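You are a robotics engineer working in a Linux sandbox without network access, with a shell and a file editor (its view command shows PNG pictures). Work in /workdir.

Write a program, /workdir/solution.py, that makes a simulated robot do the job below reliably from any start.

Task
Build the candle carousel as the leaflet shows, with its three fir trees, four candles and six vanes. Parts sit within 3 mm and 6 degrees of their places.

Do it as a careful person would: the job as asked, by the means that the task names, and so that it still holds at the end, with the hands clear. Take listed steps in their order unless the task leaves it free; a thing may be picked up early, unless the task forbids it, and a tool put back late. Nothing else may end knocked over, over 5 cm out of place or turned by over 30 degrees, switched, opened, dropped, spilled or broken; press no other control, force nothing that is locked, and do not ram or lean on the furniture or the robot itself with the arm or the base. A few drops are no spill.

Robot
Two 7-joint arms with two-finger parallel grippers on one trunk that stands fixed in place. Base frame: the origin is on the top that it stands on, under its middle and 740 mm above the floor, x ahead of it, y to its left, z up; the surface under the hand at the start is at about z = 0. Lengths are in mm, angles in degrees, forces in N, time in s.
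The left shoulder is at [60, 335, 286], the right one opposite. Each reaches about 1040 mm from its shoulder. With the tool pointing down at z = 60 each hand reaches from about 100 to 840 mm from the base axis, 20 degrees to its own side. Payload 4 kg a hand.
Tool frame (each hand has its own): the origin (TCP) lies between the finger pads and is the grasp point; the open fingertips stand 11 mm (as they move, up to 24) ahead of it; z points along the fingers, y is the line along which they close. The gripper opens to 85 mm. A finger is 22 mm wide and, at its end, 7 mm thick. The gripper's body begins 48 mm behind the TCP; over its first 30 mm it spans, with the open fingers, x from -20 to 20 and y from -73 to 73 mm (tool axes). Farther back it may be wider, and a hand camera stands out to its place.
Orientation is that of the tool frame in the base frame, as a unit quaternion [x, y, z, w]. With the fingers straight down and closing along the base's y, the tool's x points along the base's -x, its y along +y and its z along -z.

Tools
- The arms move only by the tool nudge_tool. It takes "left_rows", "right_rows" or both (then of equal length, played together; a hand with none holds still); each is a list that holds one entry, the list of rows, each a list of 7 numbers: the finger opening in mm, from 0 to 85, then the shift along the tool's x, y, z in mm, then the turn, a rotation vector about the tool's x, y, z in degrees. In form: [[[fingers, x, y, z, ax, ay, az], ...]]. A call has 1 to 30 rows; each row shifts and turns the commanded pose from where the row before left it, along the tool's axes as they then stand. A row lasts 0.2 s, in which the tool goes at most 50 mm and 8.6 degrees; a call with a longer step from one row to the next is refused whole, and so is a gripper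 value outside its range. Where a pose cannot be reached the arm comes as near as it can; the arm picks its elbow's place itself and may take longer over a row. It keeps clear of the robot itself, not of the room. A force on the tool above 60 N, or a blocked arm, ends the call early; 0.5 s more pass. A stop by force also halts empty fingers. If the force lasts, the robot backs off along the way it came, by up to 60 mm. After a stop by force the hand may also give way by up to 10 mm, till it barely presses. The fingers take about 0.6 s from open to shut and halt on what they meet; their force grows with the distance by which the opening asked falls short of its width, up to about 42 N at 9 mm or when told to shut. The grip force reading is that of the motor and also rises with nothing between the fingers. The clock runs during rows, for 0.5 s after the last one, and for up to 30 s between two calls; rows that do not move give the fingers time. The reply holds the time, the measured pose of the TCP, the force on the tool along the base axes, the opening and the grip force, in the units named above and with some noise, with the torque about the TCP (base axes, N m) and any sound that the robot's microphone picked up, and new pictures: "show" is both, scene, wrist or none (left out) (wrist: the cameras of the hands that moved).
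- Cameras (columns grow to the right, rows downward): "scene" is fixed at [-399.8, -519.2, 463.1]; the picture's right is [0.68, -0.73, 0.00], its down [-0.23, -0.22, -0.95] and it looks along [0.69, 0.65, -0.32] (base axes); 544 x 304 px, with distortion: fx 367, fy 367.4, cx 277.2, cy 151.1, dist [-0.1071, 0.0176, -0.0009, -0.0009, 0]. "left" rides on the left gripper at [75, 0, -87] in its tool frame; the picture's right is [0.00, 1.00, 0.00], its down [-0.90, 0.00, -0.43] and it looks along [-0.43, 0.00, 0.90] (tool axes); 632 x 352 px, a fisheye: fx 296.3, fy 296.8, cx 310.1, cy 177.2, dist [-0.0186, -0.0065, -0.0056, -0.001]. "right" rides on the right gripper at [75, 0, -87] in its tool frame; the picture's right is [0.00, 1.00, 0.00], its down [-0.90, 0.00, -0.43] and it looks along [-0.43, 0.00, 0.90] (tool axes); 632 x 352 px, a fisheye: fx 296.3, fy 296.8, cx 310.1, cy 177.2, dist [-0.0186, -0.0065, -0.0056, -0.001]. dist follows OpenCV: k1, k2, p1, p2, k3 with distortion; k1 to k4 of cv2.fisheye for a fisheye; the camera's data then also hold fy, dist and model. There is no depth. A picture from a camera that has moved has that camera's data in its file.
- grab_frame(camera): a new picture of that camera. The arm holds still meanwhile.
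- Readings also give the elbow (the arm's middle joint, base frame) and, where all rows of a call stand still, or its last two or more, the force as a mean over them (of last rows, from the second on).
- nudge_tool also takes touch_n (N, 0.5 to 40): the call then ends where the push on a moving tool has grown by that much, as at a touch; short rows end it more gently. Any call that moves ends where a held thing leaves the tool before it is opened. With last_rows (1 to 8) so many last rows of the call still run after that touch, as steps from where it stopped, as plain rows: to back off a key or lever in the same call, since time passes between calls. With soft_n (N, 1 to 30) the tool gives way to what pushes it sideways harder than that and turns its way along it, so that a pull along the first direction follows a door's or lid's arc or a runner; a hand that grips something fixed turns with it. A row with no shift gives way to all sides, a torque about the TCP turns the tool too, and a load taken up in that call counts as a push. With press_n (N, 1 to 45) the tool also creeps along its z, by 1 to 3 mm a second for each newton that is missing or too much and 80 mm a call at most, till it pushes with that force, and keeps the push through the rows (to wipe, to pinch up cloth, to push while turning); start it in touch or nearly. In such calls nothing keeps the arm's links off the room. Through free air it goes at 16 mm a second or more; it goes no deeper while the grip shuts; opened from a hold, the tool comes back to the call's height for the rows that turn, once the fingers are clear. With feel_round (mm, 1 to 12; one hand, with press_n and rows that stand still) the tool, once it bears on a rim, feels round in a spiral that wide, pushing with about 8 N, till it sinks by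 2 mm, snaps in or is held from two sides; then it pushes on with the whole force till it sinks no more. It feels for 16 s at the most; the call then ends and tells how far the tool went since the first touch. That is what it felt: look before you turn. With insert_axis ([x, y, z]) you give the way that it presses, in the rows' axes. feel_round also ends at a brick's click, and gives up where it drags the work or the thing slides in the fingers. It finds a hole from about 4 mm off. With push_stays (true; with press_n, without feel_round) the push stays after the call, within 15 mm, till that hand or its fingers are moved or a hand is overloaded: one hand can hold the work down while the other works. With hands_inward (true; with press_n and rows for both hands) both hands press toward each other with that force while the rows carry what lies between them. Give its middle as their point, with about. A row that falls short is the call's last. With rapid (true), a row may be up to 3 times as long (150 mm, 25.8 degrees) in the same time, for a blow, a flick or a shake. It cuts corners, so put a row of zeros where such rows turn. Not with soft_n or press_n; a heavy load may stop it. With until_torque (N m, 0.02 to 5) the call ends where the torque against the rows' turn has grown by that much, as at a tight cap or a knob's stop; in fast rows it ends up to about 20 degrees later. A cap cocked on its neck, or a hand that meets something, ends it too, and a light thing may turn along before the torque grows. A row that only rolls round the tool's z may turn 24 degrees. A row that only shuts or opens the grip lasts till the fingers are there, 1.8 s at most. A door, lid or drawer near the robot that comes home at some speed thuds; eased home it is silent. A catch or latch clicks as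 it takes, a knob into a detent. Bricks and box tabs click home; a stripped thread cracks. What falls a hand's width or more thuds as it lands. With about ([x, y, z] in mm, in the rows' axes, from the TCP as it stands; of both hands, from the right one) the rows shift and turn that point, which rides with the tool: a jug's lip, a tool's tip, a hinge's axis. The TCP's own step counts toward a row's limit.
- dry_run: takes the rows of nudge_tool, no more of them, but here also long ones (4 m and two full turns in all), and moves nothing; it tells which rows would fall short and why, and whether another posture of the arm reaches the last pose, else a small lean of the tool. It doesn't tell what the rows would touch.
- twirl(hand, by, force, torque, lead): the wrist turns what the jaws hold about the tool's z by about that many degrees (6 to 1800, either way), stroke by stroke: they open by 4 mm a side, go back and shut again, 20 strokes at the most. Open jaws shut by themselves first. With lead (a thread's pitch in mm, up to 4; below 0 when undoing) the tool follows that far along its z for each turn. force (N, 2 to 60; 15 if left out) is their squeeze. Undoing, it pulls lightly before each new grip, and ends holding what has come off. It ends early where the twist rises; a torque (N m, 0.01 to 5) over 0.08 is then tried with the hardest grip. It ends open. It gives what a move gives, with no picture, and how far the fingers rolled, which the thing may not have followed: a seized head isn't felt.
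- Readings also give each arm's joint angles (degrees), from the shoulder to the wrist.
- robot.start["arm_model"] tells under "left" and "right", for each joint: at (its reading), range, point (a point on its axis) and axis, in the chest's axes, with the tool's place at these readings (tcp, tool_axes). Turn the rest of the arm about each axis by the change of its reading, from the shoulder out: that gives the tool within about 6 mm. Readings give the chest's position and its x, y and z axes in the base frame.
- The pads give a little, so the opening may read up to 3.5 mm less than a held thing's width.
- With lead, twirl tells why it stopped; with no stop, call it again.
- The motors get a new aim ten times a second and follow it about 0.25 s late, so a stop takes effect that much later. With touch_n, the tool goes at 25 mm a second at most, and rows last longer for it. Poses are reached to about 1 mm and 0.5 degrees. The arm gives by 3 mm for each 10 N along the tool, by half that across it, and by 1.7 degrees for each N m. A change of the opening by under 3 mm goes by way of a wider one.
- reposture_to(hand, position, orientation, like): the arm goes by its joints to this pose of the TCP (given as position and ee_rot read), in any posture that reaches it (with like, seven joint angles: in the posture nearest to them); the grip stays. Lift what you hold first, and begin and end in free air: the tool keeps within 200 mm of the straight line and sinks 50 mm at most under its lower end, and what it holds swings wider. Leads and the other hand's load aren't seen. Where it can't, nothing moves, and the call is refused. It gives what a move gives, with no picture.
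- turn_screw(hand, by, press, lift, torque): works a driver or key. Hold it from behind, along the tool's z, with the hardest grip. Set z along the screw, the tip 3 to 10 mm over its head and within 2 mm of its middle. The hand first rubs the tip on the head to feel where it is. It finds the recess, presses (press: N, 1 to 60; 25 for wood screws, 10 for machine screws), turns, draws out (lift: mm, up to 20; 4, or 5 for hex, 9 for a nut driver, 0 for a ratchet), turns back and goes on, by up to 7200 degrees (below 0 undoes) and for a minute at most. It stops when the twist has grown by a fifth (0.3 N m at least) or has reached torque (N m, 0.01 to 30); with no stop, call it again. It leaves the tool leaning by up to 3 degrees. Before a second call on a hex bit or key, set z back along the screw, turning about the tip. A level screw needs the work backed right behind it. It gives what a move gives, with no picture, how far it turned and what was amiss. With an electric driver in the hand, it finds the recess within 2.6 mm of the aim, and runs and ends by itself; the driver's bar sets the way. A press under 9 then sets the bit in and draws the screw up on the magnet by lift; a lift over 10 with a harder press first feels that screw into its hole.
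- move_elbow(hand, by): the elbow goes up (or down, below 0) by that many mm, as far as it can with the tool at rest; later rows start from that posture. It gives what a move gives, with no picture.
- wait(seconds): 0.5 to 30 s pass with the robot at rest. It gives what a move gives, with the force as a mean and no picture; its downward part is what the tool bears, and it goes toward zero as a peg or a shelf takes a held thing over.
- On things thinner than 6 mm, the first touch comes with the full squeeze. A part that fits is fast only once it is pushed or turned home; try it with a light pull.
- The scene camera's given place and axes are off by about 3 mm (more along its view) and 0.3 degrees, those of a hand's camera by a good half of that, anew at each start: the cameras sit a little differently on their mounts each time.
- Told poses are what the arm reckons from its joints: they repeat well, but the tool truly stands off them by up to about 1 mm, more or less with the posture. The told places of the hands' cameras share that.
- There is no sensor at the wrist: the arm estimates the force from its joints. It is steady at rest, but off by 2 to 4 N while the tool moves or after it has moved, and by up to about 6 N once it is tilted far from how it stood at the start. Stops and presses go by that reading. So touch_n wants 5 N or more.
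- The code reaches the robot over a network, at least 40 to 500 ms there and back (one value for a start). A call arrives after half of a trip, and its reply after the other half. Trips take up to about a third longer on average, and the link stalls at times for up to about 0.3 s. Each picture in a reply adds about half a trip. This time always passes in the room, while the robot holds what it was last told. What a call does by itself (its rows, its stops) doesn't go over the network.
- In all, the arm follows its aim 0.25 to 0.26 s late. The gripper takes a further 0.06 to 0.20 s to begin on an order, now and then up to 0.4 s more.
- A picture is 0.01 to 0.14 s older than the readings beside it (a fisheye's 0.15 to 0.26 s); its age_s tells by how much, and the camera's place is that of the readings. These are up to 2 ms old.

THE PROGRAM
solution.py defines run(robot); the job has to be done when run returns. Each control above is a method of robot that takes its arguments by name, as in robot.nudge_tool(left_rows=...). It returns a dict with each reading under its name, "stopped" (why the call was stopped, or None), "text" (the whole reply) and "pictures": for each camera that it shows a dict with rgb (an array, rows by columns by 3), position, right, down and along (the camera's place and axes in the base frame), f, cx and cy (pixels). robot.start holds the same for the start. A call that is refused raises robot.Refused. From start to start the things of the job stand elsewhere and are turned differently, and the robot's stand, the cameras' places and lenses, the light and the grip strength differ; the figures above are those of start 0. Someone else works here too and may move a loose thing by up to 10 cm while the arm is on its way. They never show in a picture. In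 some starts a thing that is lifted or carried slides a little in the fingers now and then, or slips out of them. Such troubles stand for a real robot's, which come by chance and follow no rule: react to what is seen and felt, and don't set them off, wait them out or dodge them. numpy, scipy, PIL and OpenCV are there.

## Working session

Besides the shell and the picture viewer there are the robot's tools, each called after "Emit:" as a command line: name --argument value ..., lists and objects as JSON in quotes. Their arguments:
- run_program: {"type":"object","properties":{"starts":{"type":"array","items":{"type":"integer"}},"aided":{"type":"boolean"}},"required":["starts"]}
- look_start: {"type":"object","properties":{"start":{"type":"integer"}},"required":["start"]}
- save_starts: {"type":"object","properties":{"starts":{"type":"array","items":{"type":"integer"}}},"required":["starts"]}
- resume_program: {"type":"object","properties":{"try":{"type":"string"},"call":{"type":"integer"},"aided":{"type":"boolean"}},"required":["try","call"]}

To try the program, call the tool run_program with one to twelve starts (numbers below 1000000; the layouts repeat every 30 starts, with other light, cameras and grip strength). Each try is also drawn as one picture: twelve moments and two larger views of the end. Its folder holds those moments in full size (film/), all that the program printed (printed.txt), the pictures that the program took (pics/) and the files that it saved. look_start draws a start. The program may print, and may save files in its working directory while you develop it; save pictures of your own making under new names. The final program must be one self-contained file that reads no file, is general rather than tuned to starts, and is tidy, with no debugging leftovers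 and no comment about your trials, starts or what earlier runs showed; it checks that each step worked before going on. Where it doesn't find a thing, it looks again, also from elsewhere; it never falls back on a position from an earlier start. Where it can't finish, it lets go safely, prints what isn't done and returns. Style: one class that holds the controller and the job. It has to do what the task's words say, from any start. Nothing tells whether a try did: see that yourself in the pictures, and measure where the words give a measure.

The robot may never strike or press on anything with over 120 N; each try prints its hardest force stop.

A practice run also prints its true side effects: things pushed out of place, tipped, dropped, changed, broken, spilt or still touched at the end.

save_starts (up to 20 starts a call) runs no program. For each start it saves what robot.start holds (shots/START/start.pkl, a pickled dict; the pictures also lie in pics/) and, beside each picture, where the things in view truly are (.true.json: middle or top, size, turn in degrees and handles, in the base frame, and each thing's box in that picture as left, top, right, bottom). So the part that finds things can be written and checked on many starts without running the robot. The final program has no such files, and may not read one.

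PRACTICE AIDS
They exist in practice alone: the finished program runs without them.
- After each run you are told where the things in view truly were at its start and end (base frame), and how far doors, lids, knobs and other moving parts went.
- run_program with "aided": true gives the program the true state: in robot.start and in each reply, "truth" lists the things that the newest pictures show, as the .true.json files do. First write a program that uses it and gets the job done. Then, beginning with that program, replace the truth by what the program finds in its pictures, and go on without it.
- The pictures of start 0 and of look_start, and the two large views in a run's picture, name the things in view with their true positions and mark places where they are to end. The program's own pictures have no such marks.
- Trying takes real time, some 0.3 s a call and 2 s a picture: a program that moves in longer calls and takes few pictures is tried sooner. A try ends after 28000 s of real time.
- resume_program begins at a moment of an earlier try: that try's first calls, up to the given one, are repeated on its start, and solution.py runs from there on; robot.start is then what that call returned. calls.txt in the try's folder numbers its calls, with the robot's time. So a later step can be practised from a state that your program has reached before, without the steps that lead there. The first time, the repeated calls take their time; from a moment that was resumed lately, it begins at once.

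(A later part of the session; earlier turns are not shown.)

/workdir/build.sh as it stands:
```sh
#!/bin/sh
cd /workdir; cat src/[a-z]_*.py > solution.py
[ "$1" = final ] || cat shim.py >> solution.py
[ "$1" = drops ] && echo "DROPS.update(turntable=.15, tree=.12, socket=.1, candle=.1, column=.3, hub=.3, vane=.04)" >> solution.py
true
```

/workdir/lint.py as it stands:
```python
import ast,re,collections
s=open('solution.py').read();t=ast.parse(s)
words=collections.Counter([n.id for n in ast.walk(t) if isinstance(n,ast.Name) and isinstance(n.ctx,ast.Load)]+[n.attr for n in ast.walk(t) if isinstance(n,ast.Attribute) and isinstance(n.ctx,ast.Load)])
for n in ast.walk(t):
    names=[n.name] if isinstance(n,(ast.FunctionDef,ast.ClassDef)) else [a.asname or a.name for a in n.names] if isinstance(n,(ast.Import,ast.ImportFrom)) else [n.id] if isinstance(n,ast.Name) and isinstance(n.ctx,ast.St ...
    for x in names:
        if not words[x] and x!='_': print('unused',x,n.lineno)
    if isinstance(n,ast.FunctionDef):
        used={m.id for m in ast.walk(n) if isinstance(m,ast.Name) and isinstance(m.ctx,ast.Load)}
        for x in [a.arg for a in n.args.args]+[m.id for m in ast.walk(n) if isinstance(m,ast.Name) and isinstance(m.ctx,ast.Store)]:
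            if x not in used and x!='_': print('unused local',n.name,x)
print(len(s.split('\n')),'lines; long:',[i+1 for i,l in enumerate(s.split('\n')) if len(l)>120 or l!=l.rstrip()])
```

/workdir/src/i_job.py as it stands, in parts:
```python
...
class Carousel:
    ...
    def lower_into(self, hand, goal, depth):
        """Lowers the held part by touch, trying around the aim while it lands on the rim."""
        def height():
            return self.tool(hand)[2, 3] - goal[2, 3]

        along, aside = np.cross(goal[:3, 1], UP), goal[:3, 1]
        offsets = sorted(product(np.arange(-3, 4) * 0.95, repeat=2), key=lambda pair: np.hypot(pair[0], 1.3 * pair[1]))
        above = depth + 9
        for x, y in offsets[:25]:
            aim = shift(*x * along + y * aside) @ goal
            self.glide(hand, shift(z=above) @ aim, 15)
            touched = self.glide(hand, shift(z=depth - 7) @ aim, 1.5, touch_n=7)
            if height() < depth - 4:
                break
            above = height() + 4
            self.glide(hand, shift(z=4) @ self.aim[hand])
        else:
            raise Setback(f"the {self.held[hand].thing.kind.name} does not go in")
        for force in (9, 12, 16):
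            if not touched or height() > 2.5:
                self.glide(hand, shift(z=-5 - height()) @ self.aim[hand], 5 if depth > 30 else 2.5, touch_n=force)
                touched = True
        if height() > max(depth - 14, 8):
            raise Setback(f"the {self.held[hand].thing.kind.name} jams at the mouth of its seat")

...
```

```bash
cd /workdir; python3 st.py 033; cat /tmp/mock.out; f=$(grep -l "LOWERED vane height 11.0" runs/*/log.txt); echo $f; grep -B9 -A14 "LOWERED vane height 11.0" $f | cut -c1-170; ./build.sh final; python3 lint.py; cp -r src /tmp/src_034; grep -B6 -A4 "no free way" /tmp/mock10/log.txt | cut -c1-200
```

```text
== 033_start5123
  0 !! Setback: no hand can get at the candle
  9 SEEK got 0.90 [484.3 272.1 6.2] [169.1 90. 0. ] cpu 8
  9 !! SHOVE candle [484.3 272.1 6.2] [169.1 90. 0. ] False cpu 7
  19 LAYDOWN
  43 SEEK got 0.82 [389.2 -90.3 4.6] [-136. -5.1 -82. ] cpu 18
  69 grip candle 0.94 [-5.   0.4 10.1] [ -0.2 -11.7   0.2]
  79 grip candle 0.89 [ 0.9  0.2 -4.2] [-0.4  2.4  0.3]
  c81 814s r gl [331.5 205.7 122.5] err [-0.5 0.2 -0.1] F [-3.9 3.2 1.7] gap 13.6 !!arm 10
  c82 817s r gl {'touch_n': 7} [331.5 205.7 106.5] err [0.9 0.3 3.8] F [-3.1 1.7 6.1] gap 13.6 !!arm 3
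  c83 818s r gl [332.4 206. 114.3] err [-0.8 -0.4 -3.7] F [-1.9 1.7 1.8] gap 13.6 !!arm 3
  c84 819s r gl [330.6 205.2 114.3] err [0.5 0.3 0.2] F [-1.7 1.6 -0.4] gap 13.6 !!arm 6
  c85 821s r gl {'touch_n': 7} [330.6 205.2 106.5] err [1. 0.4 4.2] F [-2.4 2.8 2. ] gap 13.6 stopped in row the force on the tool changed b !!arm 3
  c86 822s r gl [330.6 205.2 114.7] err [-0. 0. -0.8] F [-2.6 1.5 -0.2] gap 13.6 !!arm 5
  c87 822s r gl [332.3 206.1 114.7] err [ 0.6 0.3 -0.1] F [-3.4 2.4 -0.2] gap 13.6 !!arm 6
  c88 824s r gl {'touch_n': 7} [332.3 206.1 106.5] err [0.5 0.6 3.5] F [-1.7 1.9 0.4] gap 13.6 stopped in row the force on the tool changed b !!arm 3
  c89 825s r gl [332.3 206.1 114. ] err [ 0.1 0.4 -0.1] F [-2.6 1.5 -1.3] gap 13.6 !!arm 6
  c90 826s r gl [331.9 204.8 114. ] err [ 0.3 -0. 0.2] F [-2.4 2.3 -1. ] gap 13.6 !!arm 6
  c91 828s r gl {'touch_n': 7} [331.9 204.8 106.5] err [0.7 0.1 4.1] F [-2.5 1.8 0.9] gap 13.6 stopped in row the force on the tool changed b !!arm 3
  c92 829s r gl [331.9 204.8 114.6] err [ 0.2 -0. -0.9] F [-2.7 1.5 -2.1] gap 13.6 !!arm 6
  c93 829s r gl [331. 206.5 114.6] err [ 0.2 0.1 -0.7] F [-2.4 0.5 -1.4] gap 13.6 !!arm 5
  c94 832s r gl {'touch_n': 7} [331. 206.5 106.5] err [0.4 0.2 4.3] F [-2.5 1.6 1. ] gap 13.6 stopped in row the force on the tool changed b !!arm 2
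  c95 832s r gl [331. 206.5 114.8] err [ 0.1 0. -0.6] F [-2.5 2.3 -1.1] gap 13.6 !!arm 5
  c96 833s r gl [331.1 204.4 114.8] err [ 0.8 0.4 -0.6] F [-3.2 2.9 0.4] gap 13.6 !!arm 6
  c97 835s r gl {'touch_n': 7} [331.1 204.4 106.5] err [ 1. -0.5 4.4] F [-2.2 2.5 1.5] gap 13.6 stopped in row the force on the tool changed b !!arm 4
  c98 836s r gl [331.1 204.4 114.9] err [ 0.4 -0.7 -0.9] F [-2.4 1.6 0.5] gap 13.6 !!arm 6
  c99 837s r gl [330.2 206. 114.9] err [ 0.2 -0.4 -0.8] F [-2.3 0.4 1. ] gap 13.6 !!arm 5
  c100 839s r gl {'touch_n': 7} [330.2 206. 106.5] err [ 0.9 -0.4 4.3] F [-3.1 1.1 1.6] gap 13.6 stopped in row the force on the tool changed b !!arm 3
  c101 840s r gl [330.2 206. 114.8] err [ 0.6 -0.5 0. ] F [-3.7 2.6 0. ] gap 13.6 !!arm 6
  c102 840s r gl [332.8 205.3 114.8] err [0.3 0.4 0.2] F [-3.3 2.4 0.3] gap 13.6 !!arm 7
  c103 842s r gl {'touch_n': 7} [332.8 205.3 106.5] err [ 0.5 -0.6 4. ] F [-2.7 3.5 1.8] gap 13.6 stopped in row the force on the tool changed b !!arm 4
  c104 843s r gl [332.8 205.3 114.5] err [ 0.2 -0.8 -0.5] F [-2.8 3.4 0.3] gap 13.6 !!arm 7
  c105 844s r gl [331.8 206.9 114.5] err [ 0.2 -0.2 -0.3] F [-2.4 3. 0.8] gap 13.6 !!arm 6
  c106 846s r gl {'touch_n': 7} [331.8 206.9 106.5] err [ 0.7 -0.1 3.9] F [-2.6 2.9 2.1] gap 13.6 stopped in row the force on the tool changed b !!arm 4
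  c107 847s r gl [331.8 206.9 114.4] err [ 0.2 -0.5 0. ] F [-3.2 2.2 0.2] gap 13.6 !!arm 7
  c108 848s r gl [329.8 204.7 114.4] err [ 0.7 -1. -0.4] F [-2. 3.5 -0.2] gap 13.6 !!arm 6
  c109 850s r gl {'touch_n': 7} [329.8 204.7 106.5] err [ 0.7 -0.4 4.4] F [-4. 3.5 2. ] gap 13.6 stopped in row the force on the tool changed b !!arm 5
  c110 850s r gl [329.8 204.7 114.9] err [ 0.3 -1. -0.8] F [-3.1 4.1 -0.3] gap 13.6 !!arm 7
  c111 851s r gl [333.1 206.6 114.9] err [-0. -0.8 -0.4] F [-4.5 3.8 1. ] gap 13.6 !!arm 8
  c112 853s r gl {'touch_n': 7} [333.1 206.6 106.5] err [0.7 0.3 3.4] F [-3.1 3.3 3.2] gap 13.6 stopped in row the force on the tool changed b !!arm 5
  c113 854s r gl [333.1 206.6 113.9] err [ 0.7 -1.1 -0.4] F [-3.7 3.3 0.1] gap 13.6 !!arm 8
  c114 855s r gl [330.3 203.9 113.9] err [ 1. -0.9 -0.4] F [-2.3 2.8 0.3] gap 13.6 !!arm 7
  c115 856s r gl {'touch_n': 7} [330.3 203.9 106.5] err [ 0.8 -0.8 4.6] F [-3.2 1.5 2. ] gap 13.6 stopped in row the force on the tool changed b !!arm 6
  c116 857s r gl [330.3 203.9 115.1] err [ 0.6 -1.3 -0.2] F [-3.5 0.8 -1.6] gap 13.6 !!arm 8
  c117 858s r gl [329.3 205.5 115.1] err [ 0.7 -0.7 -0.1] F [-2.4 0.3 -0.7] gap 13.6 !!arm 7
  c118 860s r gl {'touch_n': 7} [329.3 205.5 106.5] err [ 0.7 -0.2 4.6] F [-2.1 2.3 1.2] gap 13.6 stopped in row the force on the tool changed b !!arm 5
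  c119 861s r gl [329.3 205.5 115.1] err [ 0.3 -0.9 -0.2] F [-2.8 2.7 -0.5] gap 13.6 !!arm 8
  c120 862s r gl [333.6 205.8 115.1] err [ 1.1 -1.1 -0.2] F [-4.5 3.1 -0.3] gap 13.6 !!arm 10
  c121 863s r gl {'touch_n': 7} [333.6 205.8 106.5] err [1.1 0. 3.5] F [-3.2 2.5 5.8] gap 13.6 !!arm 6
  c122 864s r gl [334.7 205.8 114. ] err [-0.1 -0.7 -3.4] F [-2. 2. -0.8] gap 13.6 !!arm 7
  c123 865s r gl [332.7 207.4 114. ] err [ 0.1 -0.5 -0.4] F [-1.9 1.4 -1. ] gap 13.6 !!arm 8
  c124 867s r gl {'touch_n': 7} [332.7 207.4 106.5] err [ 0.5 -0.1 3.6] F [-1.7 2.2 0.2] gap 13.6 stopped in row the force on the tool changed b !!arm 6
  c125 868s r gl [332.7 207.4 114.1] err [ 0.6 -0.7 -0.7] F [-2.5 3.1 -1.4] gap 13.6 !!arm 9
  c126 869s r gl [332.4 204. 114.1] err [-0.5 0.3 -0.4] F [-1.9 3.8 -1. ] gap 13.6 !!arm 9
  c127 871s r gl {'touch_n': 7} [332.4 204. 106.5] err [ 0.4 -0.3 4.5] F [-0.9 2.7 1.1] gap 13.6 stopped in row the force on the tool changed b !!arm 7
  c128 871s r gl [332.4 204. 115. ] err [ 0.1 -0.8 -0.8] F [-1.7 2.3 -0.6] gap 13.6 !!arm 9
  c129 872s r gl [330.5 207.3 115. ] err [-0.2 -0. -0.5] F [-1.7 1.5 -0.7] gap 13.6 !!arm 8
  c130 874s r gl {'touch_n': 7} [330.5 207.3 106.5] err [0.1 0.1 4.4] F [-2. 2.1 1.2] gap 13.6 stopped in row the force on the tool changed b !!arm 7
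  c131 875s r gl [330.5 207.3 114.9] err [-0.2 -0.4 -0.4] F [-2.5 1.4 -1.2] gap 13.6 !!arm 9
  c132 876s r gl [331.6 203.5 114.9] err [ 0.3 -0.4 -0.7] F [-2.6 2.6 0.4] gap 13.6 !!arm 10
  c133 877s r gl {'touch_n': 7} [331.6 203.5 106.5] err [0.5 0.2 4.6] F [-2.5 2.4 2.3] gap 13.6 stopped in row the force on the tool changed b !!arm 8
  c134 878s r gl [331.6 203.5 115.1] err [ 0.4 -0.8 -0.3] F [-2.3 2.4 0.3] gap 13.6 !!arm 10
  c135 879s r gl [329.7 206.8 115.1] err [ 0.2 -0.2 -0.2] F [-1. 0.9 -0.6] gap 13.6 !!arm 9
  c136 881s r gl {'touch_n': 7} [329.7 206.8 106.5] err [0.4 0.1 4.7] F [-2.3 1.7 2.2] gap 13.6 stopped in row the force on the tool changed b !!arm 7
  c137 882s r gl [329.7 206.8 115.2] err [ 0.3 -0.8 -1. ] F [-3.2 2.6 0.5] gap 13.6 !!arm 9
  c138 882s r gl [333.2 204.5 115.2] err [ 0.8 -0.9 -0.5] F [-3.6 3.5 0.4] gap 13.6 !!arm 11
  c139 884s r gl {'touch_n': 7} [333.2 204.5 106.5] err [ 1. -0.1 4.1] F [-2.4 2.3 1.6] gap 13.6 stopped in row the force on the tool changed b !!arm 9
  c140 885s r gl [333.2 204.5 114.6] err [ 0.6 -0.6 -0.7] F [-1.7 2.3 -0.8] gap 13.6 !!arm 11
  c141 886s r gl [331.4 207.8 114.6] err [ 1. -0.6 -0.1] F [-0.8 2.4 -0.5] gap 13.6 !!arm 11
  c142 888s r gl {'touch_n': 7} [331.4 207.8 106.5] err [ 0.9 -0.2 3.6] F [-2.3 1.6 1.5] gap 13.6 stopped in row the force on the tool changed b !!arm 8
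  c143 889s r gl [331.4 207.8 114.1] err [ 0.7 -0.4 0. ] F [-2. 2.5 -0.5] gap 13.6 !!arm 11
  c144 890s r gl [329. 204.3 114.1] err [ 0.4 -0.5 0.4] F [-1.8 1.6 0.4] gap 13.6 !!arm 10
  c145 892s r gl {'touch_n': 7} [329. 204.3 106.5] err [ 1.2 -0.1 4.5] F [-2.3 1.2 1.8] gap 13.6 stopped in row the force on the tool changed b !!arm 8
  c146 892s r gl [329. 204.3 115. ] err [ 0.7 -0.6 -0.3] F [-2.3 1.4 -0.5] gap 13.6 !!arm 11
  c147 893s r gl [334. 207. 115.] err [ 1. -0.3 0.1] F [-3.7 1.4 0.1] gap 13.6 !!arm 12
  c148 895s r gl {'touch_n': 7} [334. 207. 106.5] err [ 0.9 -0.5 -0. ] F [-2.8 2. 0.8] gap 13.6 !!arm 10
  c149 897s r gl {'touch_n': 9} [334. 207. 87.] err [ 1.6 0.3 11. ] F [-0.4 3.4 1. ] gap 13.6 stopped in row the force on the tool changed b !!arm 7
  c150 899s r gl {'touch_n': 12} [335.6 207.3 87. ] err [ 0.3 0.1 11.1] F [-0.8 2.1 0.5] gap 13.6 stopped in row the force on the tool changed b !!arm 9
  c151 900s r gl {'touch_n': 16} [335.6 207.3 87. ] err [-0.1 -0.1 10.9] F [-0.6 3.5 0.6] gap 13.6 stopped in row the force on the tool changed b !!arm 8
  c152 902s r gl [335.6 207.3 97.9] err [-1.2 -0.9 -0.2] F [-2.1 1.8 -0.1] gap 23.7 !!arm 10
  163 !! Not done: 1 x column, 1 x hub, 6 x vane not in place.
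  END 922 s sim, 337 s real, 163 calls | in 1 meet 1 setd 0 ref 0 candle@151:5.9/71
== 23: put 20 setdown 0 meet 12 END 1096 s sim, 110 s real, 535 calls
== 10: put 20 setdown 0 meet 10 END 1038 s sim, 117 s real, 525 calls
      1 !! Setback: there is no free way for the left hand
== 3: put 20 setdown 0 meet 10 END 1035 s sim, 78 s real, 497 calls
== 7: put 20 setdown 0 meet 8 END 963 s sim, 89 s real, 482 calls
runs/028_start1094/log.txt
  c558 1078s r gl  [423.5   2.9 274.1] err [-0.6 -0.2  0.2] F [ 1.2 -0.3  1. ] gap 12.0  
  c559 1079s r gl  [423.5   2.9 253.1] err [-0.8  0.1  0.8] F [1.3 0.3 3.1] gap 12.0  
  c560 1082s r gl {'touch_n': 7} [423.5   2.9 237.1] err [0.4 0.1 3.1] F [-1.6 -0.3  3.3] gap 12.0 stopped in row: the force on the tool changed  
  c561 1083s r gl  [423.5   2.9 244.2] err [ 0.3 -0.2 -0.4] F [ 0.  -1.6 -1.1] gap 12.0  
  c562 1084s r gl  [423.    3.7 244.2] err [-0.1 -0.2 -0.5] F [ 0.7 -1.5 -0.2] gap 12.0  
  c563 1086s r gl {'touch_n': 7} [423.    3.7 237.1] err [0.4 0.  2.9] F [ 1.  -0.4  2.2] gap 12.0 stopped in row the force on the tool changed b 
  c564 1087s r gl {'touch_n': 9} [423.    3.7 223.6] err [ 0.7  0.1 16.4] F [ 1.5 -1.3  2.1] gap 12.0 stopped in row the force on the tool changed b 
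  c565 1089s r gl {'touch_n': 12} [423.    3.7 223.6] err [ 1.   0.  16.3] F [-1.  -0.3  3.6] gap 12.0 stopped in row the force on the tool changed b 
  c566 1090s r gl {'touch_n': 16} [423.    3.7 223.6] err [ 1.2 -0.6 16. ] F [-0.4 -1.2  3.4] gap 12.0 stopped in row the force on the tool changed b 
 LOWERED vane height 11.0 calls 8 off [0.1 0.7]
  c567 1092s r gl  [423.    3.7 239.6] err [-0.1 -0.7 -0.1] F [ 0.6 -0.1 -0.1] gap 21.6  
  c568 1093s r gl  [423.    3.7 269.6] err [ 0.1 -0.1 -0.1] F [ 0.3 -1.2 -1. ] gap 21.6  
  c569 look r
 locate vane merit 0.00 [418.2  11.9 182.4] [-58.4  -0.   -0. ] d [0. 0. 0.] [0. 0. 0.]
!! Setback: the vane is not where it should be
  c570 1095s r gl  [423.    3.7 315.1] err [-0.3 -0.3  0.2] F [ 2.1 -1.   1. ] gap 21.6  
SEEK vane [418.2  11.9 182.4] [-58.4  -0.   -0. ]
  c571 1098s l rep  [364.9 198.5 149.5] err [-0.3 -0.1  0.1] F [-1.5  0.1  0.6] gap 18.7  
  c572 1100s l rep  [480.  250.4 260.2] err [ 0.  -0.7  0.4] F [-1.9  0.4  0.6] gap 18.7  
  c573 1102s l rep  [543.3 293.9 467.9] err [-0.1 -0.8  0.7] F [-0.2  2.4  0.1] gap 18.7  
  c574 1105s l rep  [484.4 330.  732.3] err [-0.5 -0.2 -0.4] F [-2.1  1.5  2.1] gap 18.7  
  c575 1107s r rep  [519.  -28.1 310. ] err [0.1 0.1 0.3] F [-0.7 -0.6  0.3] gap 21.6  
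  c576 1109s r gl  [519.  -28.1 310. ] err [-0.2  0.   0.2] F [-1.1 -0.8  1.1] gap 85.3  
  c577 look r
unused run 1871
unused __init__ 1027
1873 lines; long: []
  c344 685s r rep  [ 484.4 -330.   732.3] err [0. 0. 0.] F [0. 0. 0.] gap 28.0  
 noroute left [ -2.3  36.3   0.  126.1 -50.4  86.1 -49.5] [   4.3   68.9    0.   126.4  -69.5   77.7 -145.2] [(41, 14)] arm 403 goal 448
  c345 687s l rep  [356.5 170.4 255.4] err [0. 0. 0.] F [0. 0. 0.] gap 3  
  c346 689s l rep  [492.8 251.8 422.4] err [0. 0. 0.] F [0. 0. 0.] gap 3  
  c347 691s l rep  [484.4 330.  732.3] err [0. 0. 0.] F [0. 0. 0.] gap 3  
 noroute left [  0. -15.   0.  70.   0.  62.   0.] [   4.3   68.9    0.   126.4  -69.5   77.7 -145.2] [(30, -2), (37, 19), (41, 15)] arm 448 goal 448
!! Setback: there is no free way for the left hand
MEET left ['[191.7 -78.2 209.1] [-110.4   -8.6 -167.7]', '[ 216.1 -113.1  129.4] [-55.  75. 180.]'] cpu 4.8
  c348 693s l rep  [519.5 181.8 599.7] err [0. 0. 0.] F [0. 0. 0.] gap 3  
  c349 695s l rep  [466.4  34.8 460.9] err [0. 0. 0.] F [0. 0. 0.] gap 3  
  c350 697s l rep  [343.2 -61.6 327.1] err [0. 0. 0.] F [0. 0. 0.] gap 3  
```

View /workdir/runs/033_start5123/film.png

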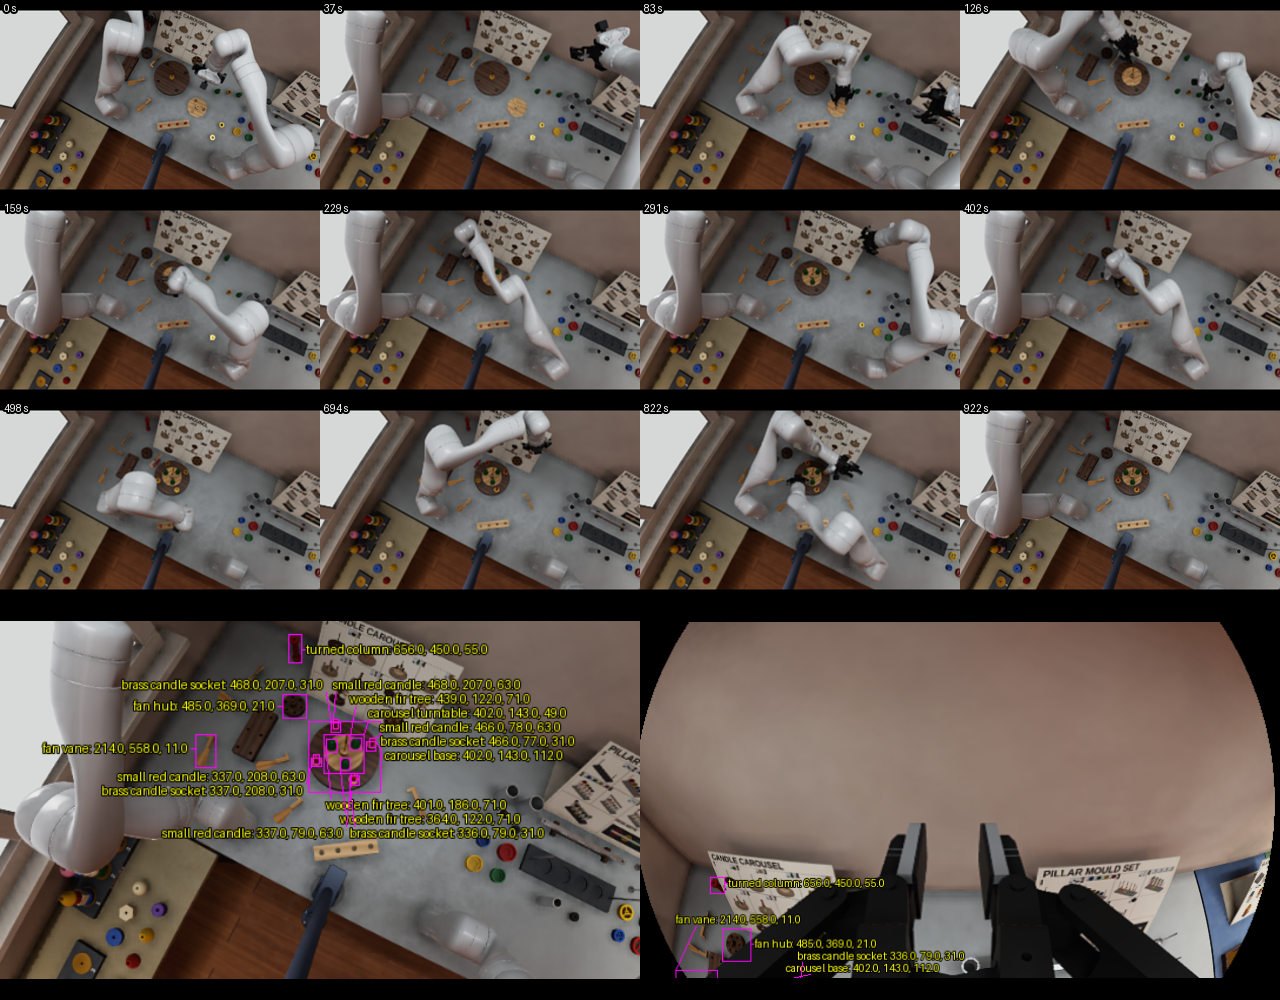

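```bash
cd /workdir && sed -i 's/max(depth - 14, 8)/max(depth - 12, 8)/' src/i_job.py && ./build.sh final && python3 lint.py && cp solution.py /tmp/solution_034_final.py && grep -n -E "open\(|pickle|Logged|STATE" solution.py; tail -4 solution.py
```

```text
unused run 1871
unused __init__ 1027
1873 lines; long: []
1527:    def ways_into_the_open(self, thing):
1549:        for way, tilt, hand, facing in product(self.ways_into_the_open(thing), TILTS, SIDES, range(0, 360, 90)):


def run(robot):
    Carousel(robot).build()
```

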